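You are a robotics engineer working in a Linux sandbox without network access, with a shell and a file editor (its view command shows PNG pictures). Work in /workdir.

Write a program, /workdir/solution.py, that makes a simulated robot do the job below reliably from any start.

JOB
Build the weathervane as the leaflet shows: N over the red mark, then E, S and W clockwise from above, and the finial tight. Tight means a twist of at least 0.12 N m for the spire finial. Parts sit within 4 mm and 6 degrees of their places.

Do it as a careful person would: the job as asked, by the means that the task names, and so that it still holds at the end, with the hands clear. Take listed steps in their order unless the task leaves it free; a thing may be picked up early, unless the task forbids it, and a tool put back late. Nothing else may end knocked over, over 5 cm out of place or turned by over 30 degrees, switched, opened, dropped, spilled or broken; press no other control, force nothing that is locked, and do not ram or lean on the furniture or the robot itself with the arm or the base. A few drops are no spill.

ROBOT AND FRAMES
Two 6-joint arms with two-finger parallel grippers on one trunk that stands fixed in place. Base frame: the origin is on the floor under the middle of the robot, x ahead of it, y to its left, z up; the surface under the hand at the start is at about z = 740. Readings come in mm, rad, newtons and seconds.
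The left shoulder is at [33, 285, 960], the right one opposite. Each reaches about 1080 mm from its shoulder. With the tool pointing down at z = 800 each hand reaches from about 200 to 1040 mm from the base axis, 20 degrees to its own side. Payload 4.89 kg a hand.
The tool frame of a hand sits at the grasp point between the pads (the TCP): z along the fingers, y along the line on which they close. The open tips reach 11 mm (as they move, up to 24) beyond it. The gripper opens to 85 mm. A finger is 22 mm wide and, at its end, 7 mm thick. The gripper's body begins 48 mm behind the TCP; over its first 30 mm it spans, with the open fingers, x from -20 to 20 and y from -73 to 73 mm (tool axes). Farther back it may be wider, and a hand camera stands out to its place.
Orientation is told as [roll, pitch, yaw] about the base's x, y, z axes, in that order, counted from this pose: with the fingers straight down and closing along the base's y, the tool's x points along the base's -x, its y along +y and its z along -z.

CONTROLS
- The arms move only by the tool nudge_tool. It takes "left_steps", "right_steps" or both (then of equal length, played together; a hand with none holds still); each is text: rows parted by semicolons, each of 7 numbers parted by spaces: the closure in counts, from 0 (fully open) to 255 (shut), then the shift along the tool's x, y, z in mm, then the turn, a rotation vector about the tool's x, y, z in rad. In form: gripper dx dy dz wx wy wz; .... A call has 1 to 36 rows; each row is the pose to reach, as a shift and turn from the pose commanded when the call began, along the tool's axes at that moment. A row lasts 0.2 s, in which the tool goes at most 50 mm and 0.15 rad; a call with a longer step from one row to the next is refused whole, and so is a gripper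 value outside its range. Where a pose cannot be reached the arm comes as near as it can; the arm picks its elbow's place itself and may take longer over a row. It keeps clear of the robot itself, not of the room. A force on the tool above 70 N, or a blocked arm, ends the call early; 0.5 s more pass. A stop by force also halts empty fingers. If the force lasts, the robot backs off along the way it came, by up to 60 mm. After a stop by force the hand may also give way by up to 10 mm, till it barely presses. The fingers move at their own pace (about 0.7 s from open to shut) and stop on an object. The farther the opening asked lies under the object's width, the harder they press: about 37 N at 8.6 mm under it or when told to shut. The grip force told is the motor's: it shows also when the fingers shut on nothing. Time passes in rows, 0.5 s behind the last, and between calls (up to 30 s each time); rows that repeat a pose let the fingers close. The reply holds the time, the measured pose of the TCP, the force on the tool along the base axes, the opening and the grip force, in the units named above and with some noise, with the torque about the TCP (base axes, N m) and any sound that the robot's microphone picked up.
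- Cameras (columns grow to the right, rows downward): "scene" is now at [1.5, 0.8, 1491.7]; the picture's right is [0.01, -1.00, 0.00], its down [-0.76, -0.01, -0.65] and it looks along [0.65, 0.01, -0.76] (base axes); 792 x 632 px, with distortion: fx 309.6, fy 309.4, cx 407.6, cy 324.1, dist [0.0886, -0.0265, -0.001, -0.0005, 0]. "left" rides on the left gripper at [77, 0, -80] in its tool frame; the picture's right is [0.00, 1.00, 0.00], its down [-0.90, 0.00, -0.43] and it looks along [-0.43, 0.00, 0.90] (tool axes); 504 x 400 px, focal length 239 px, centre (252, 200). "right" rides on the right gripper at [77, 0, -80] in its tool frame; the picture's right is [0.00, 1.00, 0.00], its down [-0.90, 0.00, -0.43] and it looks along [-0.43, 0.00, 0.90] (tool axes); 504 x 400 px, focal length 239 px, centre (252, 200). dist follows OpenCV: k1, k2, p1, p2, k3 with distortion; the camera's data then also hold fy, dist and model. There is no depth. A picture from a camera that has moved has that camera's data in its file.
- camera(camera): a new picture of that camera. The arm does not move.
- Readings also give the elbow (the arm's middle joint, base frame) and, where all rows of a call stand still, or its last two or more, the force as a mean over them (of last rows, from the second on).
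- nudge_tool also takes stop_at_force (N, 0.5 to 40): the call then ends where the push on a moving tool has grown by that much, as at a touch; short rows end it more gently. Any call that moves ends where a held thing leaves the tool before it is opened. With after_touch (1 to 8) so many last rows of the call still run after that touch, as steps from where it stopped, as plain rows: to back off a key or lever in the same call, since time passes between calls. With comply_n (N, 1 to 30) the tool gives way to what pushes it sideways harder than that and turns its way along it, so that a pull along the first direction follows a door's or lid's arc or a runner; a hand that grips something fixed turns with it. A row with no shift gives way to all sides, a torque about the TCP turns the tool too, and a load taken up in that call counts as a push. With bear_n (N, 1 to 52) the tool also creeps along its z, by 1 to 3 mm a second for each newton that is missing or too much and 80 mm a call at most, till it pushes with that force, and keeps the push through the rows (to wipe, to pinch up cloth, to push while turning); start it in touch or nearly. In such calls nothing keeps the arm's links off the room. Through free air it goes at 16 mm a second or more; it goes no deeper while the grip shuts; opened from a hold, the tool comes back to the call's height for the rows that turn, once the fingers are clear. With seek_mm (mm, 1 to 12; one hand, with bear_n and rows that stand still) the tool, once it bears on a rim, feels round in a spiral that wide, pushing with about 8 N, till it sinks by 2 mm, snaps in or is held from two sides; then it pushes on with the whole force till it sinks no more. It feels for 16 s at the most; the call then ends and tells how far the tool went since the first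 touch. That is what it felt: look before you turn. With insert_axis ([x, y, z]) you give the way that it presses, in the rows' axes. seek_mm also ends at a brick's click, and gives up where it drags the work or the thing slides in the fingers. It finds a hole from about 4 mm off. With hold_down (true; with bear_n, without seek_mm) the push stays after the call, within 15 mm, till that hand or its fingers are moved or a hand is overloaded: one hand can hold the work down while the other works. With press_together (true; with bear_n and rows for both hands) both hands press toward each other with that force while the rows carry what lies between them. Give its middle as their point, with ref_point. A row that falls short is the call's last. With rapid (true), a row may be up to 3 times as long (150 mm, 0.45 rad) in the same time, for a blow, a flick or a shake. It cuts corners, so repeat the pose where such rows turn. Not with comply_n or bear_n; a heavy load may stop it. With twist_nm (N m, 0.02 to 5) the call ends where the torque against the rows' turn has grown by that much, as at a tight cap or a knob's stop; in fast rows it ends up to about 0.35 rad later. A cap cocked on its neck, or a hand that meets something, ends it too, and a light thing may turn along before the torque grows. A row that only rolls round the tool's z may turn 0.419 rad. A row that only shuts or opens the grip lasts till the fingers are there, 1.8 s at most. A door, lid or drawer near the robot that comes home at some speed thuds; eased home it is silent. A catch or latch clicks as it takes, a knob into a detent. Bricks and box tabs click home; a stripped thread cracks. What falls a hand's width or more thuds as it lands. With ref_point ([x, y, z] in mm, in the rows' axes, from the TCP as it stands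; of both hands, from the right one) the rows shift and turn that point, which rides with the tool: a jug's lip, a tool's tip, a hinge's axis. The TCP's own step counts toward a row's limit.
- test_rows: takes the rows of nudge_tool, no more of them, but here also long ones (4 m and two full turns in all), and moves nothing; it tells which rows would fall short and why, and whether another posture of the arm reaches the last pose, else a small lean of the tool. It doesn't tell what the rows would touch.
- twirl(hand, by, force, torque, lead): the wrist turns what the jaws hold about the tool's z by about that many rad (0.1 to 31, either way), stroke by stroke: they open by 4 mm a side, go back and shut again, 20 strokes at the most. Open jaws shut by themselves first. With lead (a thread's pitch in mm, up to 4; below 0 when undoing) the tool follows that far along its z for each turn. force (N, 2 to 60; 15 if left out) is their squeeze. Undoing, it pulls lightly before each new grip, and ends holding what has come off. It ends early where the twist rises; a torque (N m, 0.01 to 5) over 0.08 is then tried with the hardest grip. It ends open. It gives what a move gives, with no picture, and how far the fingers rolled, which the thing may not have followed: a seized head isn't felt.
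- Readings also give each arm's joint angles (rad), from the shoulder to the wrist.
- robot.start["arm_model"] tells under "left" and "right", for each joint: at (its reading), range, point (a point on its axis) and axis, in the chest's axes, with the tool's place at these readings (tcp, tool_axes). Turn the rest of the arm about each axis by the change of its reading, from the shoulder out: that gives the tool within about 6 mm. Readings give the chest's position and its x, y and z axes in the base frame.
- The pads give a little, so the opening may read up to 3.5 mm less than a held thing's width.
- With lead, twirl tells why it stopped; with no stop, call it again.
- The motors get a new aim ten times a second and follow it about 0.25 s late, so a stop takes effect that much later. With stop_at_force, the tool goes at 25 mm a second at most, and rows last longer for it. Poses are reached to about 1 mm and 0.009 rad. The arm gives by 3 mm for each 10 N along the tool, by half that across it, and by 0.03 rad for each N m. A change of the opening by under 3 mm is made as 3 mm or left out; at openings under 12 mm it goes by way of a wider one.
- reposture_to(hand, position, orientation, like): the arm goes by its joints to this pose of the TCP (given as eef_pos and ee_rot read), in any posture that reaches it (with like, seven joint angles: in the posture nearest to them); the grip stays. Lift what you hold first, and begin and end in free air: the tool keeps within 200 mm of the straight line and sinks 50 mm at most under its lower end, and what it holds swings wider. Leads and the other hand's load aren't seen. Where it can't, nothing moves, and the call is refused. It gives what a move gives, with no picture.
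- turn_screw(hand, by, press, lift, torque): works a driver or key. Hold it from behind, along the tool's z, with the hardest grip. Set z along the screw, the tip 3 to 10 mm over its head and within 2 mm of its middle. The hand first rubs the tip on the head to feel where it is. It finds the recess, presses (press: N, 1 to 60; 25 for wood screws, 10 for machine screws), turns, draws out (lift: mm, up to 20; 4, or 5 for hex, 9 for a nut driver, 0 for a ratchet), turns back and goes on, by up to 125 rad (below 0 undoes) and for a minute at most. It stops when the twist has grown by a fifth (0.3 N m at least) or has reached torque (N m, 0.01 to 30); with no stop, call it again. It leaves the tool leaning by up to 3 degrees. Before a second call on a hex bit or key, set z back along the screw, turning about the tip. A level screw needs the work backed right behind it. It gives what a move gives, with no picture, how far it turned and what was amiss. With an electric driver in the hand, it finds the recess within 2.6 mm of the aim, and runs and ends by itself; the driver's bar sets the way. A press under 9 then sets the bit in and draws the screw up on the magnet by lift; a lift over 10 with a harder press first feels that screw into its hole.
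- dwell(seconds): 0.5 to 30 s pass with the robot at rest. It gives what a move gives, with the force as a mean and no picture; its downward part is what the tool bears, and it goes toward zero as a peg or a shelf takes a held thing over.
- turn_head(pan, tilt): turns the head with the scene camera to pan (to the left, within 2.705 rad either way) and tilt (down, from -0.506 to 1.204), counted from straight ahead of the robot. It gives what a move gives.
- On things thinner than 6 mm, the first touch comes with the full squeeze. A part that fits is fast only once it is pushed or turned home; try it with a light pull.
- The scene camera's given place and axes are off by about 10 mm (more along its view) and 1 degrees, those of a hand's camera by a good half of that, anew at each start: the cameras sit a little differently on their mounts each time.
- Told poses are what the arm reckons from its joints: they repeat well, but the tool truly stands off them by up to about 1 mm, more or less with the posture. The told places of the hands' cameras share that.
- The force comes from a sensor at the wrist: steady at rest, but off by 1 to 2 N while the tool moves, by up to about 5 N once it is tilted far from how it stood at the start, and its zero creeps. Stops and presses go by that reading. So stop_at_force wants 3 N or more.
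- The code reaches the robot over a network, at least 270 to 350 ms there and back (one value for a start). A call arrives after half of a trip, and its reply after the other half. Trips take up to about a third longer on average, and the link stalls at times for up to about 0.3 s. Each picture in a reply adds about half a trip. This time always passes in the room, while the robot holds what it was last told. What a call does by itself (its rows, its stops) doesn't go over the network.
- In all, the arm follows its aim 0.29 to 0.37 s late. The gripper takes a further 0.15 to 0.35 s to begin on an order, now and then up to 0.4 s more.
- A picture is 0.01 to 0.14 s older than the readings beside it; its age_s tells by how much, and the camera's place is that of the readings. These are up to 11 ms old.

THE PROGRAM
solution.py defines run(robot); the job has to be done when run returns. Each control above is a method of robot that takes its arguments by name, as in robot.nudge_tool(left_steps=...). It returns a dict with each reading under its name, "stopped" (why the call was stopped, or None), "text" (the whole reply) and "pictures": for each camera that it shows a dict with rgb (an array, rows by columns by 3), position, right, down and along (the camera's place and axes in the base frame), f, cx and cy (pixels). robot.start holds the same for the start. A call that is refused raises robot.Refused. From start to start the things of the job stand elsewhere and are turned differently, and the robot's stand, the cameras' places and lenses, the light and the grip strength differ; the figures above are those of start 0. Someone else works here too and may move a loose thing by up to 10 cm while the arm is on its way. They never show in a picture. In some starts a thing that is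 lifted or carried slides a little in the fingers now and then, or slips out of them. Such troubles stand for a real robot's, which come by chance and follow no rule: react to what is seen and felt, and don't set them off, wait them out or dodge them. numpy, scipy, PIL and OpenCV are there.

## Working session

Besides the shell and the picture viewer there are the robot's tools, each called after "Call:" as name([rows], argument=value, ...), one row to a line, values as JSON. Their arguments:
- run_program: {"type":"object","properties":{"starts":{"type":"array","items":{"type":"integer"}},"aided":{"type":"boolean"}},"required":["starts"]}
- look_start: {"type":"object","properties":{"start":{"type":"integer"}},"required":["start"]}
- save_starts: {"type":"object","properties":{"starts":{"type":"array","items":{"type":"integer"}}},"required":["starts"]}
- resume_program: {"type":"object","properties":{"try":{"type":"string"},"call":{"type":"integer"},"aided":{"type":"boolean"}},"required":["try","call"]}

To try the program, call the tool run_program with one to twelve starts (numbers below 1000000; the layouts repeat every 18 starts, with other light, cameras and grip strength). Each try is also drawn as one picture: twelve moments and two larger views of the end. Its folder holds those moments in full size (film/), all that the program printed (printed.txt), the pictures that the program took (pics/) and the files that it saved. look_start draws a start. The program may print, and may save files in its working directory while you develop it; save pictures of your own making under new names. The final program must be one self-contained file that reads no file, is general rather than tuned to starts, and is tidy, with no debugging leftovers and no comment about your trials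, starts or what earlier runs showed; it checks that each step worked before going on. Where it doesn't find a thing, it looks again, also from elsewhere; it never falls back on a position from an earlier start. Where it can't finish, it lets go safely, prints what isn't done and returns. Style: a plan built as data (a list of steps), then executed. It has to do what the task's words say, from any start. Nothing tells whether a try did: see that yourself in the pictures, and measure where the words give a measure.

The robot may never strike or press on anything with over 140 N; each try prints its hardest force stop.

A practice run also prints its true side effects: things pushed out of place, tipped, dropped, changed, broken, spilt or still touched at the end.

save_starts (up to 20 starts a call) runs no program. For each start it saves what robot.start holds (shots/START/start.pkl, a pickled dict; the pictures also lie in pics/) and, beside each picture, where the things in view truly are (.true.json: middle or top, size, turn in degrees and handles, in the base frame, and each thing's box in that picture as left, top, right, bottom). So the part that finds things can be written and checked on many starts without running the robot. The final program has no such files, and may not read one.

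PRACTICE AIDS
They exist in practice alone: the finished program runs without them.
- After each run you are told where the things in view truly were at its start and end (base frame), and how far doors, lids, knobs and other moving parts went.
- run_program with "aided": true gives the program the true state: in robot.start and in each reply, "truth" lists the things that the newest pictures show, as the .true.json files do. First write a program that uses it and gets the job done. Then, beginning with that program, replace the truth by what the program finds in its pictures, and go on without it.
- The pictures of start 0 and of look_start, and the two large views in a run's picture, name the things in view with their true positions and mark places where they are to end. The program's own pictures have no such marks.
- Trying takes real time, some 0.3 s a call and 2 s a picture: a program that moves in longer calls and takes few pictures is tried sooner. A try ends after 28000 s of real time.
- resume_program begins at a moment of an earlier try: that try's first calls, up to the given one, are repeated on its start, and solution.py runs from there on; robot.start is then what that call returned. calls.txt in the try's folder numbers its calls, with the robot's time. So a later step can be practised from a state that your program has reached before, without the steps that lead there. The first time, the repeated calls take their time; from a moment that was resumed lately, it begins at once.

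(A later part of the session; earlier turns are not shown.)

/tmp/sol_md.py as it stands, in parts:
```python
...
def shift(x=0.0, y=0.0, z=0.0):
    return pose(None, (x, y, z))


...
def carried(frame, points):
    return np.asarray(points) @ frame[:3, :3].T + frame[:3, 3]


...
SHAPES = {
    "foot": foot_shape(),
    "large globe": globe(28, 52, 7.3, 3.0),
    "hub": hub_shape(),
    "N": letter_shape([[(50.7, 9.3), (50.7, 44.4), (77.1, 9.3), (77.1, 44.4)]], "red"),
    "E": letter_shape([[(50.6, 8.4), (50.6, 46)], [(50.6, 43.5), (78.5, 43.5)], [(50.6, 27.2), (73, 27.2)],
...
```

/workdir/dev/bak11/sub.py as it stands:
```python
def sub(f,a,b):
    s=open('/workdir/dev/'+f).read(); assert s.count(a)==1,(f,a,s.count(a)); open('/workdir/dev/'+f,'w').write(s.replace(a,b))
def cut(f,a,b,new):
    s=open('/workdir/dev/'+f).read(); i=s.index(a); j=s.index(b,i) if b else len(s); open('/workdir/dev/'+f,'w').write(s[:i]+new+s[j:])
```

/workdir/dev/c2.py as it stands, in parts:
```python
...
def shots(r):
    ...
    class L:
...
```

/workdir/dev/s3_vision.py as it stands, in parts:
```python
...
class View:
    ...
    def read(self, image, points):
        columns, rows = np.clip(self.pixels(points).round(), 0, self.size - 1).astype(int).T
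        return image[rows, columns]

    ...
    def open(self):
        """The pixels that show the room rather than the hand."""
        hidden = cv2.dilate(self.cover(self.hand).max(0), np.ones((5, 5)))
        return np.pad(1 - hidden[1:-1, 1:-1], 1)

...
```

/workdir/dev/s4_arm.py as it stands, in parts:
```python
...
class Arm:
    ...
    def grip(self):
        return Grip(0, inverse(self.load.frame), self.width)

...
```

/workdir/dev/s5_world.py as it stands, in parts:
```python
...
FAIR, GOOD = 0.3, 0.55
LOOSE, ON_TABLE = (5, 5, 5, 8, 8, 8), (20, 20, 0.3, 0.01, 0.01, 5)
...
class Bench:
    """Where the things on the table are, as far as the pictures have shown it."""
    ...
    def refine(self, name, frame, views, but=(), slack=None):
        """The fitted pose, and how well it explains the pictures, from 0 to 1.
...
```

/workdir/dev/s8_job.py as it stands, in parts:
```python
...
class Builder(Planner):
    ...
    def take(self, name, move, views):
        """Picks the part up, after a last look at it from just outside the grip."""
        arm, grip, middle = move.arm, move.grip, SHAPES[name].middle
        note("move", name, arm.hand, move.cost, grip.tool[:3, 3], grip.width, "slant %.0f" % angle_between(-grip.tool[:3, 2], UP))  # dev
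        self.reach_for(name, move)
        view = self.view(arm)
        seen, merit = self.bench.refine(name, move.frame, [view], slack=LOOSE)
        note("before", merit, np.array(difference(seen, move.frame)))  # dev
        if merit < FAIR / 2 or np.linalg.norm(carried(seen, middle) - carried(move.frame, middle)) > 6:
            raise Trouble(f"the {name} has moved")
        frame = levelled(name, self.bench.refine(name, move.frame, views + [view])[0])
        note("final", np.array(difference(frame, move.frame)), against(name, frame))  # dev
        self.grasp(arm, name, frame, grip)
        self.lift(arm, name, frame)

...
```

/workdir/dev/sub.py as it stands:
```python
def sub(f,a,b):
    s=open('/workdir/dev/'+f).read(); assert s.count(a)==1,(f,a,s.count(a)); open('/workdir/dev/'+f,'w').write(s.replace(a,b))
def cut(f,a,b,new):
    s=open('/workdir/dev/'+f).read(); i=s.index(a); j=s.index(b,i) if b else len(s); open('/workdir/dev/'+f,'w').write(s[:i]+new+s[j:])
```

```bash
cd /workdir/dev; sed -n 300,330p s4_arm.py; sed -n 1,245p s8_job.py
```

```text
    def twirl(self, angle, **options):
        """Turns what is between the fingers along its thread by so many rad; returns why it stopped, or None."""
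        self.readings = self.call("twirl", hand=self.hand, by=angle, lead=PITCH * np.sign(angle), **options)
        note("twirl", angle, self.readings["stopped"], self.readings.get("fingers rolled"), self.tool[:3, 3], self.force, self.gap)  # dev
        self.aim = self.tool
        return self.readings["stopped"]

    def let_go(self):
        """Opens the fingers and draws them back."""
        self.load = None
        self.set_gap(opening(self.width) - 4)
        self.line(backed(self.hand, self.aim, 50), stop_at_force=15)

    def view(self):
        picture = self.call("camera", camera=self.hand)
        keep(self, picture)  # dev
        return View(picture["pictures"][self.hand], self.camera, self.tool[:3, 3], self.gap)


# ---------------------------------------------------------------- the plan

Step = namedtuple("Step", "part on place entry twist", defaults=[0])
Handover = namedtuple("Handover", "part grips on", defaults=[None])
Move = namedtuple("Move", "cost arm grip frame")

SOCKET = shift(SOCKET_OUT, 0, SOCKET_TOP)
PLAN = [
    Step("large globe", "foot", shift(z=50), MAST_TOP - 50),
    Step("hub", "foot", shift(z=102), MAST_TOP - 102),
    Step("N", "hub", turn("z", 0) @ SOCKET, PEG),
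    Step("E", "hub", turn("z", -90) @ SOCKET, PEG),
    Step("S", "hub", turn("z", 180) @ SOCKET, PEG),
    Step("W", "hub", turn("z", 90) @ SOCKET, PEG),
    Step("small globe", "foot", shift(z=128), MAST_TOP - 128),
    Step("ring", "foot", shift(z=164), MAST_TOP - 164),
    Step("arrow", "foot", shift(z=176), MAST_TOP - 176),
    Step("finial", "foot", shift(z=210.4), MAST_TOP - 210.4, twist=0.2),
]
FEELERS = [np.eye(4), np.eye(4), shift(x=1.5), shift(x=-1.5),
           shift(y=1.2) @ turn("z", 2), shift(y=-1.2) @ turn("z", -2)]
HEAVIEST = 4.2
VANTAGES = [shift(-12, 18), shift(-12, -18), shift(-15), np.eye(4)]


def hover_height(step):
    return step.entry + (8 if step.twist else 12)


class Planner(Scout):
    """Chooses the arm, the grip and the stopovers by which a part gets to its place."""

    def __init__(self, robot):
        super().__init__(robot)
        self.used = Counter()
        self.dead_ends = []

    def untried(self, frame):
        """Whether the pose differs from those to which no way was found for the part."""
        return all(max(difference(frame, other)) > 25 for other in self.dead_ends)

    def seat(self, step):
        return self.bench.frames[step.on] @ step.place if step.on else step.place

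    def table_places(self, name, postures=UPRIGHT, yaws=range(0, 360, 60)):
        """Steps that set a part down on the free spots of the table."""
        obstacles, shape = Obstacles(self.bench.things([name])), SHAPES[name]
        frames = [shift(*spot) @ turn("z", yaw) @ shift(z=-carried(posture, shape.points)[:, 2].min()) @ posture
                  for spot in self.bench.free_spots() for posture in postures for yaw in yaws]
        return [Step(name, None, frame, 10) for frame in frames if obstacles.to_boxes(frame, shape.boxes).min() > 20]

    def places(self, step):
        """The step itself, then stopovers: places from which the part can go on to it with a new grip."""
        name, onward = step.part, [step]
        yield step
        if name in LETTERS:
            vacant = [other.place for other in PLAN if other.part in LETTERS and other.part not in self.bench.mounted]
            stopovers = [step._replace(place=place @ turn("z", yaw)) for place in vacant for yaw in (0, 90, -90)]
        elif name == "arrow":
            stopovers = [step._replace(place=step.place @ turn("z", yaw)) for yaw in range(45, 360, 45)]
        else:
            stopovers = self.table_places(name, yaws=[0] if name in ROUND else range(0, 360, 60))
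        if name in SELF_RIGHTING:
            stopovers += self.table_places(name, [turn("y", 25)])
        for stopover in stopovers:
            if self.best_move(step, self.seat(stopover)):
                onward.append(stopover)
                yield stopover
        if name not in ROUND:
            onward = [Handover(name, {arm: self.onward_grips(arm, onward) for arm in self.arms})]
            yield onward[0]
        if name not in GLOBES:
            fallen = self.table_places(name, [turn("x", a) for a in ([180] if name == "hub" else (90, -90))])
            yield from (lying for lying in fallen if any(self.best_move(place, lying.place) for place in onward[:2]))

    def onward_grips(self, arm, places):
        """The grips with which the arm can put a part in one of the places, the best first."""
        name = places[0].part
        obstacles, costs = self.obstacles(arm, but=[name]), {}
        for (rank, place), (number, grip) in product(enumerate(places), enumerate(grips(name))):
            if number not in costs and self.best_seat(arm, obstacles, place, grip)[1] is not None:
                costs[number] = grip.cost + 50 * min(rank, 1)
        return [grips(name)[number]._replace(cost=costs[number], tool=other @ grips(name)[number].tool)
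                for number in sorted(costs, key=costs.get) for other in symmetries(name)]

    def best_seat(self, arm, obstacles, place, grip, limit=np.inf):
        """The cost of putting the part down with this grip and the pose that it then has; none if it cannot be done."""
        def tightness(tool):
            if place.on and (tool[2, 0] > 0.55 or abs(tool[2, 1]) > 0.3):
                return np.inf
            path = [shift(z=z) @ tool for z in np.linspace(2.5, hover_height(place), 3 + int(place.entry / 25))]
            path += [backed(arm.hand, path[0], back) for back in (25, 50)]
            return obstacles.tightness(arm.hand, path, opening(grip.width) - 4)

        if isinstance(place, Handover):
            return self.best_meeting(arm, obstacles, place, grip, limit)[:2]
        if not place.on and not self.untried(place.place):
            return limit, None
        if place.twist and (angle_between(-grip.tool[:3, 2], UP) > 4.5 or np.linalg.norm(grip.tool[:2, 3]) > 2.5):
            return limit, None
        return easiest(arm.hand, [self.seat(place) @ other for other in symmetries(place.part)], grip, tightness, limit)

    def best_meeting(self, giver, obstacles, handover, giving, limit=np.inf):
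        """The cost of passing the part from this grip to the other hand, its pose then, and that hand's grip."""
        taker, shape = self.other(giver), SHAPES[handover.part]
        hand = Obstacles([Thing(hand_shape(round(gap), True), giving.tool)
                          for gap in (giving.width, opening(giving.width))])
        for taking in handover.grips[taker]:
            path = [taking.tool @ shift(z=-back) for back in (0, 25, 55)]
            if (taking.cost > limit or angle_between(giving.tool[:3, 2], taking.tool[:3, 2]) < 60
                    or min(hand.to_boxes(tool, hand_boxes(opening(taking.width))).min() for tool in path) < 3):
                continue
            around = self.obstacles(taker, but=[handover.part])
            sides = [(giver, obstacles, giving), (taker, around, taking)]

            def roomy(frame):
                return (self.untried(frame) and obstacles.to_boxes(frame, shape.boxes).min() > 20
                        and all(near.beside(other.hand, frame @ other_grip.tool).clearances(
                            arm.hand, frame @ grip.tool @ shift(z=-back), opening(grip.width)).min() > 20
                            for (arm, near, grip), (other, _, other_grip) in (sides, sides[::-1])
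                            for back in (55, 0, 140)))

            for frames in meetings(handover.part, giving, taking):
                costs = [awkwardness(giver.hand, frame @ giving.tool) + awkwardness(taker.hand, frame @ taking.tool)
                         for frame in frames]
                for cost, frame in [(costs[k], frames[k]) for k in np.argsort(costs)[:40] if costs[k] < np.inf]:
                    if roomy(frame):
                        cost += taking.cost
                        return (cost, frame, taking) if cost < limit else (limit, None, None)
        return limit, None, None

    def best_move(self, place, start, anywhere=False):
        """The arm and grip that best bring the part from a pose to the place, or anywhere; None if there are none."""
        name, best = place.part, Move(np.inf, None, None, None)
        frames = [start @ other for other in symmetries(name)]
        for arm in self.arms:
            obstacles = self.obstacles(arm, but=[name])
            for grip in grips(name):
                def tightness(tool):
                    return (obstacles.tightness(arm.hand, way_in_and_out(tool), opening(grip.width))
                            + obstacles.tightness(arm.hand, [tool], grip.width) / 2)

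                cost = grip.cost + 3 * self.used[name, arm.hand, grip.tool.tobytes()]
                taking, frame = easiest(arm.hand, frames, grip, tightness, best.cost - cost)
                if frame is not None and anywhere:
                    return Move(cost + taking, arm, grip, frame)
                if frame is not None:
                    putting, seat = self.best_seat(arm, obstacles, place, grip, best.cost - cost - taking)
                    if seat is not None:
                        best = Move(cost + taking + putting, arm, grip, frame)
        return best if best.arm else None

    def rescue(self, name):
        """The arm and pinch that best get a part out of a tight spot."""
        frame, best = self.bench.frames[name], Move(np.inf, None, None, None)
        for arm in self.arms:
            around, with_part = self.obstacles(arm, but=[name]), self.obstacles(arm)
            options = [(grip.cost + angle_between(-(frame @ grip.tool)[:3, 2], UP) / 4
                        + 10 * self.used[name, arm.hand, grip.tool.tobytes()], grip) for grip in pinches(name)
                       if (frame @ grip.tool)[2, 2] < -0.1]
            for cost, grip in sorted(options, key=lambda option: option[0]):
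                tool = frame @ grip.tool
                cost += awkwardness(arm.hand, tool) if cost < best.cost else 0
                if cost < best.cost and with_part.to_boxes(tool, hand_boxes(opening(grip.width))).min() > 1:
                    cost += (around.tightness(arm.hand, way_in_and_out(tool), opening(grip.width))
                             + around.tightness(arm.hand, [tool], grip.width)) / 3
                    best = min(best, Move(cost, arm, grip, frame), key=lambda move: move.cost)
        if not best.arm:
            raise Trouble(f"there is no grip for the {name}")
        return best

    def next_move(self, step):
        """The move that takes the part to its place, or else to a stopover; None if there is neither."""
        start = self.bench.frames[step.part]
        places = self.places(step) if self.best_move(step, start, anywhere=True) else ()
        return next(filter(None, (self.best_move(place, start) for place in places)), None)

    def clearing(self, step):
        """A step that sets aside the loose part which keeps the hand from the step's own; None if there is none."""
        frames = self.bench.frames
        for name in [name for name in frames if name not in (*FLAT, *LETTERS, *self.bench.mounted, step.part)]:
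            offsets = carried(frames[name], SHAPES[name].points) - frames[step.part][:3, 3]
            if np.linalg.norm(offsets, axis=1).min() < 120:
                frame = frames.pop(name)
                helps = self.next_move(step)
                frames[name] = frame
                for place in self.table_places(name) if helps else ():
                    if self.best_move(place, frame):
                        return place
        return None

    def fitting(self, arm, place):
        """The pose of the held part at the place that suits the present grip; None if none does."""
        return self.best_seat(arm, self.obstacles(arm), place, arm.grip)[1]

    def last_resorts(self, arm, name):
        """Steps that lay the held part on the table as it hangs under the hand, the easiest first."""
        posture = turn("y", 180) @ pose(arm.load.frame[:3, :3])
        tips = carried(posture @ inverse(arm.load.frame), (0, 0, tip_reach(arm.width)))[2]
        lift = max(0, carried(posture, SHAPES[name].points)[:, 2].min() - tips)
        places = self.table_places(name, [posture], range(0, 360, 90))
        for place in sorted(places, key=lambda place: awkwardness(arm.hand, place.place @ arm.grip.tool)):
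            yield place._replace(place=shift(z=lift) @ place.place, entry=25)


# ---------------------------------------------------------------- the work

class Builder(Planner):
    """Carries out the steps of the plan."""

    def __init__(self, robot):
        super().__init__(robot)
        self.active = self.arms[0]
        self.makeshift = False
        self.tight = False

    def seated(self, step, height=3.0):
        """Whether the part was last seen in its place, or no more than so much above it."""
        seat, frame, middle = self.seat(step), self.bench.frames[step.part], SHAPES[step.part].middle
        error = carried(frame, middle) - carried(seat, middle)
        if not step.on:
            return np.linalg.norm(error) < 30
        askew = min(difference(seat @ other, frame)[1] for other in symmetries(step.part))
        return np.linalg.norm(error[:2]) < 3.5 and -3.5 < error[2] < height and (askew < 6 or step.part in ROUND)

    def identify(self, step):
        """Inspects the step's part, making sure of a letter by reading it; returns the views."""
        name, frames = step.part, self.bench.frames
        for _ in LETTERS:
            if name not in frames:
                break
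            if not self.seated(step, 10):
                move = self.best_move(step, frames[name])
                self.active = move.arm if move else self.arms[int(frames[name][1, 3] < 0)]
            views = self.inspect(self.active, name)
            letter = name in LETTERS and read_letter(frames[name], views)
            if not letter or letter in (name, *self.bench.mounted):
                return views
            swapped = {letter: frames.pop(name), name: frames.pop(letter, None)}
            frames.update({key: frame for key, frame in swapped.items() if frame is not None})
        raise Trouble(f"the {name} was not found")

    def take(self, name, move, views):
        """Picks the part up, after a last look at it from just outside the grip."""
        arm, grip, middle = move.arm, move.grip, SHAPES[name].middle
```

```bash
cd /workdir/dev; cat s5_world.py; cat s0_dev.py
```

```text
# ---------------------------------------------------------------- the bench

FAIR, GOOD = 0.3, 0.55
LOOSE, ON_TABLE = (5, 5, 5, 8, 8, 8), (20, 20, 0.3, 0.01, 0.01, 5)
AT_REST, ON_MAST = (1.5, 1.5, 0.1, 0.01, 0.01, 0.3), (0.6, 0.6, 0.15, 0.8, 0.8, 1.5)
ALONG_MAST = (0.6, 0.6, 4, 1.5, 1.5, 1.5)
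UPRIGHT = [np.eye(4)]
ANYHOW = UPRIGHT + [turn("x", 90), turn("x", -90), turn("y", 90), turn("y", -90), turn("x", 180)]


@lru_cache(maxsize=None)
def telltale(name):
    """The solids by which a thing is sought. What a board's pegs hold tells its ends apart."""
    if name not in FLAT[1:]:
        return SHAPES[name]
    return Shape(SHAPES[name].solids[:1]
                 + [SHAPES[names[0]].solids[0].placed(place) for names, place in STOCK.get(name, ())])


def levelled(name, frame):
    """The pose with the last errors taken out if the thing is seen to stand on the table or on a board."""
    middle = SHAPES[name].middle
    for other in symmetries(name):
        level = pointed(frame @ other @ shift(*middle), UP) @ shift(*-middle)
        for floor in (TABLE, TABLE + 18):
            if abs(level[2, 3] - floor) < 2 and difference(level, frame @ other)[1] < (7 if name in GLOBES else 3):
                return shift(z=floor - level[2, 3]) @ level
    return frame


class Bench:
    """Where the things on the table are, as far as the pictures have shown it."""

    def __init__(self):
        self.frames = {}
        self.mounted = []
        self.last_seen = {}
        self.mirages = []
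        self.table = np.array([[250.0, -540.0], [1030.0, 540.0]])

    def find_edges(self, views):
        """Moves the bounds of the table top, which begin at a safe guess, to where its colour ends."""
        for end, axis, lines in ((1, 0, range(950, 1400, 4)), (1, 1, range(480, 850, 4)),
                                 (0, 0, range(100, 500, 4)), (0, 1, range(-900, -450, 4))):
            along = range(400, 1000, 10) if axis else range(-300, 500, 10)
            spots = np.array(list(product(lines, along, [TABLE])))[:, [axis, 1 - axis, 2]]
            outward = np.eye(3)[axis] * (12 if end else -12)
            steps, counts = np.zeros((2, len(spots)))
            for view in views:
                r, light, b = np.moveaxis(np.log(cv2.blur(view.smooth, (3, 3)) + 6) - view.camera.tone, 2, 0)
                table = np.exp(-((r - b) / 0.08) ** 2 - (light / 0.6) ** 2)
                seen = view.sees(spots - outward) & view.sees(spots + outward)
                steps += seen * (view.read(table, spots - outward) - view.read(table, spots + outward))
                counts += seen
            contrast = steps.reshape(len(lines), -1).sum(1) / (counts.reshape(len(lines), -1).sum(1) + 10)
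            if contrast.max() > 0.2:
                self.table[end, axis] = lines[contrast.argmax()]

    def disbelieve(self, name):
        """Forgets a part that a close look did not show, and distrusts what looks like it there."""
        self.mirages.append((name, carried(self.frames.pop(name), SHAPES[name].middle)))

    def sunk(self, name, frame):
        """How deep a part at this pose would reach into the table or a board."""
        points = carried(frame, SHAPES[name].points)
        slabs = [SHAPES[key].solids[0].planes @ inverse(self.frames[key]) for key in STOCK if key in self.frames]
        sides = [planes[planes[:, 2] > -0.5] for planes in slabs] + [np.array([[*UP, -TABLE]])]
        return -min((points @ planes[:, :3].T + planes[:, 3]).max(1).min() for planes in sides)

    def credible(self, name, frame):
        """Whether a part may be at this pose: not sunk, not on the leaflet with its drawings, nor at a mirage."""
        middle = carried(frame, SHAPES[name].middle)
        beside = (SHAPES["leaflet"].solids[0].planes @ inverse(self.frames["leaflet"]) @ np.r_[middle, 1]).max()
        return (self.sunk(name, frame) < 8 and beside > 9
                and all(other != name or np.linalg.norm(middle - place) > 12 for other, place in self.mirages))

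    def things(self, but=(), changed=()):
        frames = {**self.frames, **dict(changed)}
        return [Thing(SHAPES[name], frame) for name, frame in frames.items() if name not in but]

    def moved(self, name, frame):
        """The poses that change if a thing stands so: the foot carries what is mounted on it."""
        riders = self.mounted if name == "foot" else []
        return {name: frame, **{rider: frame @ inverse(self.frames[name]) @ self.frames[rider] for rider in riders}}

    def enter(self, name, frame):
        """Takes note of a thing's pose, and that the table reaches at least as far as a thing that stands flat."""
        self.frames.update(self.moved(name, frame))
        self.last_seen[name] = carried(frame, SHAPES[name].middle)
        if name in FLAT:
            corners = np.vstack([carried(frame, SHAPES[name].points)[:, :2], self.table])
            self.table = np.array([corners.min(0), corners.max(0)])

    def eased(self, frame):
        """The pose in which an upright part comes off a peg without wedging and taking the board along.

        That is a slight lean towards the board's middle, the way that the board would tip.
        """
        offsets = [(self.frames[board] - frame)[:3, 3] * (1, 1, 0) for board in STOCK if board in self.frames]
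        lean = sum(0.022 * unit(offset) for offset in offsets if np.linalg.norm(offset) < 135)
        return pointed(frame, UP + lean) if angle_between(frame[:3, 2], UP) < 6 else frame

    def refine(self, name, frame, views, but=(), slack=None):
        """The fitted pose, and how well it explains the pictures, from 0 to 1.

        With a given slack the thing is expected there, so that less of it has to be in view.
        """
        changed, least = self.moved(name, frame), 0.05 if slack else 0.2
        slack = slack or (ON_TABLE if name in FLAT else LOOSE)
        reaches = (24, 24, 16, 12, 8, 5, 3, 2) if name in FLAT[1:] else (6, 4, 3, 2)
        others = self.things([name, *but], changed)
        frame, matched = fit(Thing(SHAPES[name], frame), views, others, slack, reaches=reaches)
        if name not in FLAT and not self.credible(name, frame):
            return frame, 0.0
        hiding = self.things([name, *but, *STOCK], changed)
        return frame, matched * support(Thing(telltale(name), frame), views, hiding, least)

    def hub_rise(self, view, most):
        """How far above its seat the view shows the hub, which may have been raised by so much at the most."""
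        seat = self.frames["hub"]
        fits = [self.refine("hub", shift(z=z) @ seat, [view], slack=ALONG_MAST) for z in np.linspace(0, most, 3)]
        note("hub rise", [("%.1f" % (f - seat)[2, 3], "%.2f" % m) for f, m in fits])  # dev
        return (max(fits, key=lambda pair: pair[1])[0] - seat)[2, 3]

    def update(self, name, views, slack=None):
        """Fits a thing anew to fresh views; tells whether it is there.

        Other postures are tried too if it fits poorly, seems to have fallen over, or is the hub, whose outline is much
        the same upside down.
        """
        frame, merit = self.refine(name, self.frames[name], views, slack=slack)
        note("update", len(views), merit, np.array(difference(frame, self.frames[name])), against(name, frame))  # dev
        if (merit < GOOD or frame[2, 2] < 0.5 or name == "hub") and not slack and name not in GLOBES:
            clues = [(view, view.evidence(self.things([name, *STOCK]))) for view in views]
            middle = carried(frame, SHAPES[name].middle)
            for start in self.settle(name, middle, clues, ANYHOW)[:3]:
                other, better = self.refine(name, start, views)
                note("  other", better, np.array(difference(other, frame)), against(name, other))  # dev
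                better -= 0.03 + np.linalg.norm(carried(other, SHAPES[name].middle) - middle) / 200
                if better > merit:
                    frame, merit = other, better
        if merit > FAIR:
            self.enter(name, levelled(name, frame))
        return merit > FAIR

    def check(self, views):
        """Forgets the parts that are gone from their places, and follows the larger things to their new ones."""
        for name in [name for name in self.frames if name not in self.mounted]:
            frame, merit = self.refine(name, self.frames[name], views)
            note("check", merit, against(name, frame))  # dev
            if merit > FAIR and difference(frame, self.frames[name])[0] > 4:
                self.enter(name, frame)
            if merit < GOOD and name in FLAT:
                self.find([name], views, least=merit + 0.1)
            elif merit < FAIR:
                del self.frames[name]

    def free_spots(self):
        """Some spots of the table in easy reach that are far from everything."""
        spots = np.array(list(product(range(420, 860, 20), range(-440, 460, 20), [TABLE])))
        tree = cKDTree(np.vstack([carried(frame, shape.surface)[:, :2] for shape, frame in self.things()]))
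        room = np.minimum(tree.query(spots[:, :2])[0], np.minimum(spots[:, :2] - self.table[0],
                                                                    self.table[1] - spots[:, :2]).min(1))
        chosen = []
        for _ in range(4):
            chosen.append(spots[room.argmax()])
            room[np.linalg.norm(spots - chosen[-1], axis=1) < 120] = 0
        return chosen

    def places(self, names, clues):
        """Where to try for such things: on their pegs, on the build, and where their paint is seen."""
        shape, flat = telltale(names[0]), names[0] in FLAT
        homes = [(board, place) for board in STOCK for held, place in STOCK[board] if names[0] in held]
        homes += [(step.on, step.place) for step in PLAN if step.part in names and step.part in self.last_seen]
        places = [carried(self.frames[base] @ place, shape.middle) for base, place in homes if base in self.frames]
        axes = [np.arange(low, high, 10 if flat else 4) for low, high in self.table.T]
        heights = TABLE + np.array([shape.middle[2]] if flat else (6, 18, 30, 42, 54))
        spots = np.stack(np.meshgrid(*axes, heights, indexing="ij"), axis=3)
        return places + [spot for spot in sightings(shape, clues, spots, 3 if flat else 8)
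                         if all(np.linalg.norm(spot - place) > 25 for place in places)]

    def settle(self, name, place, clues, postures):
        """The pose near a place that the clues speak for most, for each posture; a board's both ways round."""
        shape = telltale(name)
        size = shape.solids[0].radius
        spread = (size / 8, size / 8, 0, 0, 0, 8) if name in FLAT else (4, 4, 4, 7, 7, 10)
        random = np.random.default_rng(0)
        found = []
        for posture in UPRIGHT if name in FLAT else postures:
            frames = np.array([shift(*place) @ turn("z", yaw) @ posture @ shift(*-shape.middle)
                               for yaw in range(0, 360, 6)])
            frames = jiggled(np.repeat(frames, 12, axis=0), shape.middle, spread, random)
            found.append(anneal(shape, frames, clues, spread))
        best = [frame for frame, _ in sorted(found, key=lambda pair: -pair[1])]
        return best + [best[0] @ turn("z", 180)] if name in STOCK else best

    def find(self, names, views, postures=UPRIGHT, least=FAIR):
        """Looks all over the table for things that resemble each other; returns those that it found."""
        clues = [(view, view.evidence(self.things([*names, *STOCK]))) for view in views]
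        tries = [[max((self.refine(name, frame, views, names)
                       for frame in self.settle(name, place, clues, postures)[:3]), key=lambda pair: pair[1])
                  for name in names] for place in self.places(names, clues)]
        rivals = Obstacles(self.things(names if names[0] in FLAT else [*names, *FLAT]))
        rows, taken = [], []
        for row in sorted(tries, key=lambda row: -max(merit for _, merit in row)):
            best = np.argmax([merit for _, merit in row])
            points = carried(row[best][0], SHAPES[names[best]].surface[::5])
            if all(np.mean(tree.query(points)[0] < 4) < 0.3 for tree in (rivals.tree, *taken)):
                rows.append(row)
                taken.append(cKDTree(points))
        merits = np.array([[merit for _, merit in row] for row in rows]).reshape(-1, len(names))
        found = {names[k]: rows[i][k][0] for i, k in zip(*linear_sum_assignment(-merits)) if merits[i, k] > least}
        for name, frame in found.items():
            self.enter(name, frame)
        note("find", names, merits.max(0) if merits.size else None, [against(n, f) for n, f in found.items()])  # dev
        return found


def read_letter(frame, views):
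    """Which letter the arm at this pose bears; None if no view shows it from the side."""
    view = max(views, key=lambda v: abs(unit(v.frame[:3, 3] - carried(frame, (64, 0, 27))) @ frame[:3, 1]))
    spots = np.array(list(product(range(45, 84), [0], range(12, 48))), float)
    seen = view.sees(carried(frame, spots))
    if abs(unit(view.frame[:3, 3] - carried(frame, (64, 0, 27))) @ frame[:3, 1]) < 0.4 or seen.mean() < 0.8:
        return None
    drawn = {name: np.any([solid.holds(spots) for solid in SHAPES[name].solids], axis=0) for name in LETTERS}
    likeness = {name: max(np.corrcoef(drawn[name][seen], -np.log(6 + view.read(
        view.smooth[:, :, 1], carried(frame, spots[seen] + (dx, 0, dz)))))[0, 1]
        for dx, dz in product(range(-2, 3), range(-3, 4))) for name in LETTERS}
    note("letter", (100 * np.array(list(likeness.values()))).astype(int))  # dev
    return max(likeness, key=likeness.get) if max(likeness.values()) > 0.45 else None



import pickle, time, re, base64
np.set_printoptions(precision=1, suppress=True, linewidth=200)
VERBOSE = False
TRUTH = {}
LOG = []
SHOTS = []
NAMES={'foot':'weathervane foot','large globe':'large globe','hub':'compass hub','small globe':'small globe','ring':'nylon bearing ring','arrow':'wind arrow','N':'north arm','E':'east arm','S':'south arm','W':'west arm','finial':'spire finial','globe board':'globe board','letter board':'letter board','leaflet':'weathervane leaflet'}
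def note(*a):
    t = ' '.join('%.2f' % x if isinstance(x, (float, np.floating)) else str(x) for x in a)
    LOG.append(t)
    with open('log.txt', 'a') as f: f.write('[%d] %s\n' % (len(SHOTS) - 1, t))
def keep(arm, reply):
    TRUTH.update({t['name']: t for t in reply.get('truth') or []})
    p = dict(reply['pictures'][arm.hand]); p.update(hand=arm.hand, tool=arm.tool, gap=arm.gap, tag='', truth=dict(TRUTH), correction=arm.camera.correction, tone=arm.camera.tone, load=arm.load and arm.load.frame, frames=dict(DEV['builder'].bench.frames), table=DEV['builder'].bench.table, mounted=list(DEV['builder'].bench.mounted))
    p['rgb'] = None
    SHOTS.append(p)
    with open('shots.pkl', 'ab') as f: pickle.dump(p, f)
DEV = {}
def against(n, f):
    t = TRUTH.get(NAMES[n])
    if not t: return '%s@%s' % (n, f[:3, 3])
    P = SHAPES[n].points; c = (P.min(0) + P.max(0)) / 2
    return '%s d%s tilt %.0f/%d yaw %.1f' % (n, carried(f, c) - t['centre'], angle_between(f[:3, 2], UP), t['tilt'], wrapped(heading(f[:3, 0]) - t['yaw'], 90 if n == 'hub' else 360) if n not in GLOBES + ('ring', 'finial') else 0)
```

```bash
cd /workdir/dev; cat c2.py; cat t_upd.py; grep -n "def fit" -A70 s3_vision.py | head -130; grep -c before ../runs/053*/log.txt
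```

```text
import pickle,sys,os,time
D_='/workdir/dev/'
exec(''.join(open(D_+f).read() for f in ('s1_geometry.py','s2_shapes.py','s3_vision.py','s4_arm.py')+(('s5_world.py',) if os.path.exists(D_+'s5_world.py') else ())))
np.set_printoptions(precision=2,suppress=True,linewidth=170)
NAMES={'foot':'weathervane foot','large globe':'large globe','hub':'compass hub','small globe':'small globe','ring':'nylon bearing ring','arrow':'wind arrow','N':'north arm','E':'east arm','S':'south arm','W':'west arm','finial':'spire finial','globe board':'globe board','letter board':'letter board','leaflet':'weathervane leaflet'}
CAL=pickle.load(open('/workdir/dev/cal.pkl','rb'))
def loadall(r,cal=True):
    D=pickle.load(open(r+'/data.pkl','rb')); cams={h:Camera() for h in SIDE}; V=[]
    for p in D:
        v=View(p,cams[p['hand']],p['tool'][:3,3],p['gap']); v.tag=p['tag']; v.side=p['hand']; v.truth=p.get('truth'); v.rgb=p['rgb']; V.append(v)
    for h in cams:
        if cal: cams[h].correction=CAL[r][0][h]
        cams[h].balance([v for v in V if v.side==h and v.tag=='survey'])
    return V,CAL[r][1],cams
def overlay(v,scene,sc=4,crop=None,pad=12,size=None,draw=True,others=()):
    Os=[v.outline(Thing(*t),[x for x in scene if x is not t]+list(others)) for t in scene]; Os=[o for o in Os if o]
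    P=np.vstack([o.pixels for o in Os]) if Os else np.array([[252,200.]])
    if crop is None:
        c=(P.min(0)+P.max(0))/2; r=(P.max(0)-P.min(0)).max()/2+pad; crop=np.r_[c-r,c+r]
    if size: sc=size/(crop[2]-crop[0])
    W,H=int(round((crop[2]-crop[0])*sc)),int(round((crop[3]-crop[1])*sc))
    M=np.array([[-sc,0,crop[2]*sc],[0,-sc,crop[3]*sc]],float)
    im=cv2.warpAffine(v.smooth[:,:,::-1].astype(np.uint8),M,(W,H),flags=cv2.INTER_CUBIC)
    if draw:
      for q in P@M[:,:2].T+M[:,2]: cv2.circle(im,(int(round(q[0])),int(round(q[1]))),0 if sc<3 else 1,(255,255,0),-1)
    return im
def sheet(ims,cols,out='/tmp/a.png'):
    H=max(i.shape[0] for i in ims);W=max(i.shape[1] for i in ims)
    ims=[np.pad(i,((0,H-i.shape[0]),(0,W-i.shape[1]),(0,0))) for i in ims]
    while len(ims)%cols: ims.append(ims[0]*0)
    cv2.imwrite(out,np.vstack([np.hstack(ims[i:i+cols]) for i in range(0,len(ims),cols)]))
COL=np.array([(60,100,150),(0,80,255),(0,255,255),(0,255,0),(255,0,255),(255,0,0),(255,255,255),(255,200,100),(0,110,0)])
def painted(v): return (np.einsum('phw,pc->hwc',v.paints,COL).clip(0,255)*(0.4+0.6*v.open[...,None])).astype(np.uint8)[::-1,::-1]
import glob,json
def shots(r):
    r=glob.glob(f'/workdir/runs/{r}*')[0]; S=[];f=open(r+'/shots.pkl','rb')
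    try:
        while 1: S.append(pickle.load(f))
    except EOFError: pass
    ps=[p for p in sorted(glob.glob(r+'/pics/*.png'),key=lambda p:int(os.path.basename(p).split('_')[0])) if not os.path.basename(p).startswith('000_') and 'scene' not in p]
    ps=ps[len(ps)-len(S):]
    last={p['hand']:p for p in S}; cams={h:Camera() for h in SIDE}
    for h in last: cams[h].correction=last[h]['correction']; cams[h].tone=last[h]['tone']
    class L:
        def __len__(s): return len(S)
        def __getitem__(s,i):
            if isinstance(i,slice): return [s[k] for k in range(*i.indices(len(S)))]
            p=dict(S[i],rgb=cv2.imread(ps[i])[:,:,::-1]); v=View(p,cams[p['hand']],p['tool'][:3,3],p['gap']); v.p=p; v.frames=p['frames']; v.name=os.path.basename(ps[i]); return v
    return L()
def full(v,extra=(),sc=1,crop=(0,0,504,400)): return overlay(v,[(SHAPES[n],f) for n,f in v.frames.items()]+list(extra),sc,crop)
"""Replays close looks at parts that were believed not upright."""
exec(open('/workdir/dev/c2.py').read())
import multiprocessing as mp, re, time
def note(*a): pass
def against(*a): pass
def one(r):
    try: S=shots(os.path.basename(r))
    except Exception as e: return []
    out=[]; done=set()
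    for l in open(r+'/log.txt').read().splitlines():
        m=re.match(r'\[(\d+)\] +update 2 ([\d.]+) .*\] ([a-zA-Z ]+)@',l)
        if not m or m[3] in GLOBES or m[3] in FLAT or m[1] in done: continue
        k=int(m[1]); name=m[3]; done.add(m[1])
        p=S[k].p
        if name not in p['frames'] or name!='hub': continue
        b=Bench(); b.frames=dict(p['frames']); b.mounted=list(p.get('mounted',[])); V=S[k-1:k+1]
        f0,m0=b.refine(name,b.frames[name],V); t=time.process_time()
        b.update(name,V); f=b.frames[name]; m1=b.refine(name,f,V)[1]
        out.append('%s [%d] %s logged %s plain %.2f zz %.2f -> %.2f zz %.2f  d %.1f a %.0f  %.1fs'%(r[-12:],k,name,m[2],m0,f0[2,2],m1,f[2,2],*difference(f0,f),time.process_time()-t))
    return out
with mp.Pool(2) as p:
    R=p.map(one,[os.path.dirname(f) for f in sorted(glob.glob('/workdir/runs/0[345]*/shots.pkl'))],1)
X=[x for o in R for x in o]; print(len(X)); print('\n'.join(x for x in X if 'd 0.0 a 0' not in x and float(x.split(' d ')[1].split()[0])>1.5 or int(x.split(' a ')[1].split()[0])>3))
196:def fit(thing, views, others, slack, pivot=None, reaches=(6, 4, 3, 2), camera=None):
197-    """The pose that lays the thing's outlines on the pictures' edges, and the share of them that match.
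198-
199-    slack holds the expected shifts and turns along the pivot's axes. A given camera is calibrated too,
200-    on the thing and on its own hand's pads.
201-    Blur may shift all edges outwards or inwards, which is fitted along with the pose.
202-    """
203-    shape, frame = thing
204-    pivot = frame @ shift(*shape.middle) if pivot is None else pivot
205-    stiffness = 1 / np.r_[slack[:3], np.radians(slack[3:]), 8, 8, 8, 0.012, 0.012, 0.012, 0.5] ** 2
206-    moved, matched = np.zeros(6), 0.0
207-    for reach in reaches:
208-        lines = [(view, view.outline(Thing(shape, frame), others), frame) for view in views]
209-        if not any(line for _, line, _ in lines):
210-            return frame, 0.0
211-        rows = []
212-        for view, line, base in lines + [(view, view.pads(), view.tool) for view in views if view.camera is camera]:
213-            if line:
214-                local = carried(inverse(view.frame) @ base, line.points)
215-                pull = np.c_[line.normals, -(line.normals * local[:, :2]).sum(1) / local[:, 2]]
216-                pull *= view.focal / local[:, 2:]
217-                to_pivot = inverse(pivot @ screw(moved)) @ view.frame
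218-                along = pull @ to_pivot[:3, :3].T * (base is frame)
219-                mount = -np.c_[pull, np.cross(local, pull)] * (view.camera is camera)
220-                rows.append(np.c_[along, np.cross(carried(to_pivot, local), along), mount, np.ones(len(local)),
221-                                  np.transpose(view.edges(line, reach))])
222-        slopes, offsets, clarity = np.split(np.vstack(rows), (13, 14), axis=1)
223-        offsets, clarity = offsets[:, 0], clarity[:, 0]
224-        so_far = np.r_[moved, unscrew(camera.correction) if camera else np.zeros(6), 0]
225-        step = np.zeros(13)
226-        for scale in reach / np.array([2, 2, 3, 4, 4, 4]):
227-            weights = 0.25 * clarity / (1 + ((offsets - slopes @ step) / scale) ** 2)
228-            step = np.linalg.solve(slopes.T @ (slopes * weights[:, None]) + np.diag(stiffness),
229-                                   slopes.T @ (weights * offsets) - stiffness * so_far)
230-        moved = unscrew(screw(moved) @ screw(step[:6]))
231-        frame = screw(unscrew(pivot @ screw(moved) @ inverse(pivot) @ thing.frame))
232-        if camera:
233-            camera.correction = camera.correction @ screw(step[6:12])
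234-        matched = np.mean(clarity * (abs(offsets - slopes @ step) < 1.2))
235-    return frame, matched
236-
237-
238-def exposure(thing, view, others):
239-    """How well the view shows each point of the thing's skin."""
240-    points, normals = carried(thing.frame, thing.shape.skin[0]), thing.shape.skin[1] @ thing.frame[:3, :3].T
241-    sight = view.frame[:3, 3] - points
242-    in_front = view.cast([thing, *others], view.pixels(points))[0] > np.linalg.norm(sight, axis=1) - 8
243-    return np.maximum((unit(sight) * normals).sum(1), 0) * view.sees(points) * in_front
244-
245-
246-def support(thing, views, others, least=0.05):
247-    """The share of the thing's visible skin that shows its paint; less if under the least share is in view."""
248-    points, paints = carried(thing.frame, thing.shape.skin[0]), thing.shape.skin[2]
249-    seen = total = 0.0
250-    for view in views:
251-        weights = exposure(thing, view, others)
252-        seen += weights @ view.read(np.moveaxis(view.paints, 0, 2), points)[np.arange(len(points)), paints]
253-        total += weights.sum()
254-    return seen / max(total, least * len(points))
255-
256-
257-def scores(shape, frames, clues):
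258-    """For each pose, how much the clues (pairs of view and evidence) speak for the shape standing so."""
259-    points, normals, paints = shape.skin
260-    result = np.zeros(len(frames))
261-    for (view, evidence), first in product(clues, range(0, len(frames), 400)):
262-        batch = slice(first, first + 400)
263-        relative = (inverse(view.frame) @ frames[batch]).astype(np.float32)
264-        x, y, z = np.moveaxis(relative[:, :3, :3] @ points.T + relative[:, :3, 3:], 1, 0)
265-        zoom = np.float32(view.focal) / np.maximum(z, 5)
266-        columns, rows = (np.clip(a * zoom + np.float32(c + 0.5), 0, n - 1).astype(np.int32)
../runs/053_start203/log.txt:12
../runs/053_start204/log.txt:11
../runs/053_start205/log.txt:16
../runs/053_start206/log.txt:11
../runs/053_start207/log.txt:10
../runs/053_start208/log.txt:11
../runs/053_start209/log.txt:11
../runs/053_start210/log.txt:10
../runs/053_start211/log.txt:10
../runs/053_start212/log.txt:10
../runs/053_start213/log.txt:11
../runs/053_start214/log.txt:11
```

```bash
cd /workdir/dev; cat > t_before.py <<'EOF'
"""Replays the last look before a grip with other slacks."""
exec(open('/workdir/dev/c2.py').read())
import multiprocessing as mp, re, time
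def note(*a): pass
def against(*a): pass
def one(r):
    try: S=shots(os.path.basename(r))
    except Exception as e: return []
    out=[]; L=open(r+'/log.txt').read().splitlines(); name=None
    for i,l in enumerate(L):
        m=re.match(r'\[(\d+)\] move (.+?) (left|right) ',l)
        if m: name=m[2]
        m=re.match(r'\[(\d+)\] before ([\d.]+) \[ *([\d.]+) +([\d.]+) *\]',l)
        if not m: continue
        k=int(m[1]); moved='has moved' in L[i+1]
        if not moved and float(m[2])>0.45 and float(m[3])<3: continue
        v=S[k]; p=v.p
        if name not in p['frames']: continue
        b=Bench(); b.frames=dict(p['frames']); b.mounted=list(p.get('mounted',[])); f=b.frames[name]; mid=SHAPES[name].middle
        t='%s [%d] %-11s logged %s %s %s'%(r[-12:],k,name,m[2],m[3],'MOVED' if moved else '     ')
        for sl in (LOOSE,(2,2,2,3,3,3),(1,1,1,2,2,2)):
            g,me=b.refine(name,f,[v],slack=sl); d=carried(g,mid)-carried(f,mid)
            t+=' | %.2f %4.1f dz%5.1f'%(me,np.linalg.norm(d),d[2])
        out.append(t)
    return out
with mp.Pool(2) as p:
    R=p.map(one,[os.path.dirname(f) for f in sorted(glob.glob('/workdir/runs/0[345]*/shots.pkl'))],1)
print('\n'.join(x for o in R for x in o))
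EOF
time python t_before.py
```

```text
/031_start72 [30] large globe logged 0.44 0.6       | 0.42  0.7 dz -0.4 | 0.43  0.3 dz -0.2 | 0.43  0.3 dz -0.2
/031_start72 [67] S           logged 0.35 0.7       | 0.36  0.7 dz -0.7 | 0.38  0.2 dz -0.2 | 0.40  0.1 dz -0.1
043_start135 [27] hub         logged 0.01 3. MOVED | 0.01  2.9 dz  0.9 | 0.00  1.7 dz -0.1 | 0.00  0.2 dz  0.1
046_start139 [59] S           logged 0.45 0.6       | 0.45  0.6 dz  0.1 | 0.45  0.6 dz -0.1 | 0.47  0.5 dz  0.0
047_start165 [98] small globe logged 0.40 0.7       | 0.40  0.7 dz -0.4 | 0.41  0.3 dz -0.1 | 0.40  0.2 dz  0.0
047_start165 [117] arrow       logged 0.67 3.3       | 0.67  3.3 dz -3.1 | 0.66  0.8 dz -0.4 | 0.65  0.7 dz -0.4
047_start168 [68] E           logged 0.58 3.       | 0.58  3.2 dz  2.4 | 0.62  0.6 dz  0.4 | 0.61  0.5 dz  0.2
047_start169 [102] arrow       logged 0.00 7. MOVED | 0.00  8.2 dz -7.7 | 0.69  1.3 dz -1.1 | 0.73  0.4 dz -0.0
047_start176 [85] finial      logged 0.00 0.2 MOVED | 0.00  0.3 dz -0.0 | 0.00  0.1 dz -0.0 | 0.00  0.0 dz -0.0
050_start202 [36] hub         logged 0.02 1.6 MOVED | 0.02  1.7 dz  0.6 | 0.01  1.0 dz  0.4 | 0.01  0.2 dz  0.1
053_start205 [41] E           logged 0.43 2.2       | 0.43  2.1 dz -1.1 | 0.47  0.8 dz  0.1 | 0.46  0.6 dz  0.1
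053_start205 [48] S           logged 0.44 0.2       | 0.44  0.1 dz -0.1 | 0.44  0.1 dz  0.1 | 0.44  0.1 dz  0.1
053_start205 [120] arrow       logged 0.00 8. MOVED | 0.00  8.0 dz -7.5 | 0.72  0.6 dz -0.5 | 0.77  0.1 dz  0.0
053_start205 [138] arrow       logged 0.00 7.8 MOVED | 0.00  7.8 dz -7.2 | 0.75  0.6 dz -0.3 | 0.78  0.4 dz  0.1
053_start206 [87] arrow       logged 0.68 3.       | 0.68  3.0 dz -2.9 | 0.64  0.8 dz -0.4 | 0.65  0.7 dz -0.3
053_start211 [50] S           logged 0.45 0.8       | 0.45  0.7 dz  0.6 | 0.40  0.4 dz  0.2 | 0.43  0.4 dz  0.1
real	0m1.874s
user	0m2.693s
sys	0m0.256s
```

```bash
cd /workdir/dev; cat > t_before2.py <<'EOF'
"""How often a true displacement is noticed in the last look before a grip."""
exec(open('/workdir/dev/c2.py').read())
import multiprocessing as mp, re, time
def note(*a): pass
def against(*a): pass
def one(r):
    try: S=shots(os.path.basename(r))
    except Exception as e: return []
    out=[]; L=open(r+'/log.txt').read().splitlines(); name=None; rng=np.random.default_rng(1)
    for i,l in enumerate(L):
        m=re.match(r'\[(\d+)\] move (.+?) (left|right) ',l)
        if m: name=m[2]
        m=re.match(r'\[(\d+)\] before ([\d.]+) \[ *([\d.]+) +([\d.]+) *\]',l)
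        if not m or 'has moved' in L[i+1]: continue
        k=int(m[1]); v=S[k]; p=v.p
        if name not in p['frames']: continue
        b=Bench(); b.frames=dict(p['frames']); b.mounted=list(p.get('mounted',[])); f0=b.frames[name]; mid=SHAPES[name].middle
        for dist in (0,8,12,20,40):
            a=rng.uniform(0,6.3); f=shift(dist*np.cos(a),dist*np.sin(a))@f0; row=[]
            for sl in (LOOSE,(2,2,2,3,3,3),(3,3,2,4,4,4)):
                g,me=b.refine(name,f,[v],slack=sl); d=np.linalg.norm(carried(g,mid)-carried(f,mid))
                row.append(me<FAIR/2 or d>6)
            out.append((dist,*row))
    return out
with mp.Pool(2) as p:
    R=p.map(one,[os.path.dirname(f) for f in sorted(glob.glob('/workdir/runs/0[45]*/shots.pkl'))],1)
X=np.array([x for o in R for x in o],float)
for d in np.unique(X[:,0]): print(d,(X[:,0]==d).sum(),X[X[:,0]==d,1:].mean(0))
EOF
time python t_before2.py
```

```text
0.0 416 [0. 0. 0.]
8.0 416 [0.7  0.57 0.62]
12.0 416 [0.82 0.8  0.81]
20.0 416 [0.91 0.86 0.87]
40.0 416 [1. 1. 1.]
real	1m14.399s
user	2m20.422s
sys	0m2.498s
```

```bash
cd /workdir/dev; python - <<'EOF'
s=open('t_before2.py').read()
s=s.replace("row.append(me<FAIR/2 or d>6)","row+=[me,d]").replace("(LOOSE,(2,2,2,3,3,3),(3,3,2,4,4,4))","(LOOSE,(2,2,2,3,3,3))").replace("(0,8,12,20,40)","(0,5,8,12,20)")
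s=s[:s.index("for d in np.unique")]+'''
np.save('/tmp/before.npy',X)
for d in np.unique(X[:,0]):
    Y=X[X[:,0]==d]
    print(d,len(Y),[((Y[:,c]<m)|(Y[:,c+1]>t)).mean().round(2) for c in (1,3) for m,t in ((.15,6),(.25,6),(.3,6),(.3,4),(.3,3))])
print(np.sort(X[X[:,0]==0,3])[:8],np.sort(X[X[:,0]==0,4])[-8:])
'''
open('t_before2.py','w').write(s)
EOF
time python t_before2.py
```

```text
0.0 416 [np.float64(0.0), np.float64(0.0), np.float64(0.0), np.float64(0.0), np.float64(0.0), np.float64(0.0), np.float64(0.0), np.float64(0.0), np.float64(0.0), np.float64(0.0)]
5.0 416 [np.float64(0.06), np.float64(0.08), np.float64(0.08), np.float64(0.81), np.float64(0.93), np.float64(0.05), np.float64(0.07), np.float64(0.08), np.float64(0.68), np.float64(0.82)]
8.0 416 [np.float64(0.71), np.float64(0.76), np.float64(0.77), np.float64(0.87), np.float64(0.93), np.float64(0.57), np.float64(0.64), np.float64(0.66), np.float64(0.8), np.float64(0.86)]
12.0 416 [np.float64(0.76), np.float64(0.81), np.float64(0.82), np.float64(0.87), np.float64(0.94), np.float64(0.66), np.float64(0.7), np.float64(0.74), np.float64(0.83), np.float64(0.88)]
20.0 416 [np.float64(0.94), np.float64(1.0), np.float64(1.0), np.float64(1.0), np.float64(1.0), np.float64(0.93), np.float64(1.0), np.float64(1.0), np.float64(1.0), np.float64(1.0)]
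[0.4  0.41 0.44 0.45 0.45 0.47 0.47 0.48] [1.23 1.23 1.34 1.38 1.49 1.66 1.74 1.83]
real	0m51.622s
user	1m37.785s
sys	0m2.339s
```

```bash
cd /workdir/dev; python - <<'EOF'
exec(open('sub.py').read())
sub('s8_job.py','[view], slack=LOOSE)','[view], slack=JUST_SEEN)')
sub('s8_job.py','carried(move.frame, middle)) > 6:','carried(move.frame, middle)) > 3:')
sub('s5_world.py','ALONG_MAST = (0.6, 0.6, 4, 1.5, 1.5, 1.5)','ALONG_MAST, JUST_SEEN = (0.6, 0.6, 4, 1.5, 1.5, 1.5), (2, 2, 2, 3, 3, 3)')
EOF
grep -n "^\[8[6-9]\]\|^\[9[0-4]\]" ../runs/053_start213/log.txt | cut -c1-200; grep -n camera ../runs/053_start213/calls.txt | sed -n 88,96p | cut -c1-150
```

```text
190:[87] update 2 0.54 [0.9 1.5] arrow@[654.5  98.2 915.3]
191:[87]   other 0.53 [1.1 1. ] arrow@[654.7  99.  914.6]
192:[87]   other 0.52 [ 43.9 179.5] arrow@[655.1  98.6 959.1]
193:[87]   other 0.25 [25.4 72.6] arrow@[654.3  77.4 929.8]
194:[89] update 2 0.74 [1.2 0.8] finial@[647.5 -41.  741. ]
195:[89] move finial right 49.12 [-2.5  0.  27.6] 23 slant 20
196:[90] before 0.93 [0.9 0.4]
197:[90] final [0.2 1.3] finial@[647.3 -41.  740. ]
198:[90] gap 22.80 [ 0.3  0.5  0.4 -0.   0.1 -0.1] [ 1.1  1.1 -0.7]
199:[90] right LOST 14.80 [645.4 -43.1 813.3] None
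200:[90] TROUBLE the part left the fingers
359:359 800.4 s camera
363:363 812.9 s camera
365:365 818.4 s camera
368:368 833.1 s camera
375:375 847.4 s camera
377:377 850.6 s camera
379:379 853.7 s camera
382:382 859.6 s camera
384:384 862.8 s camera
```

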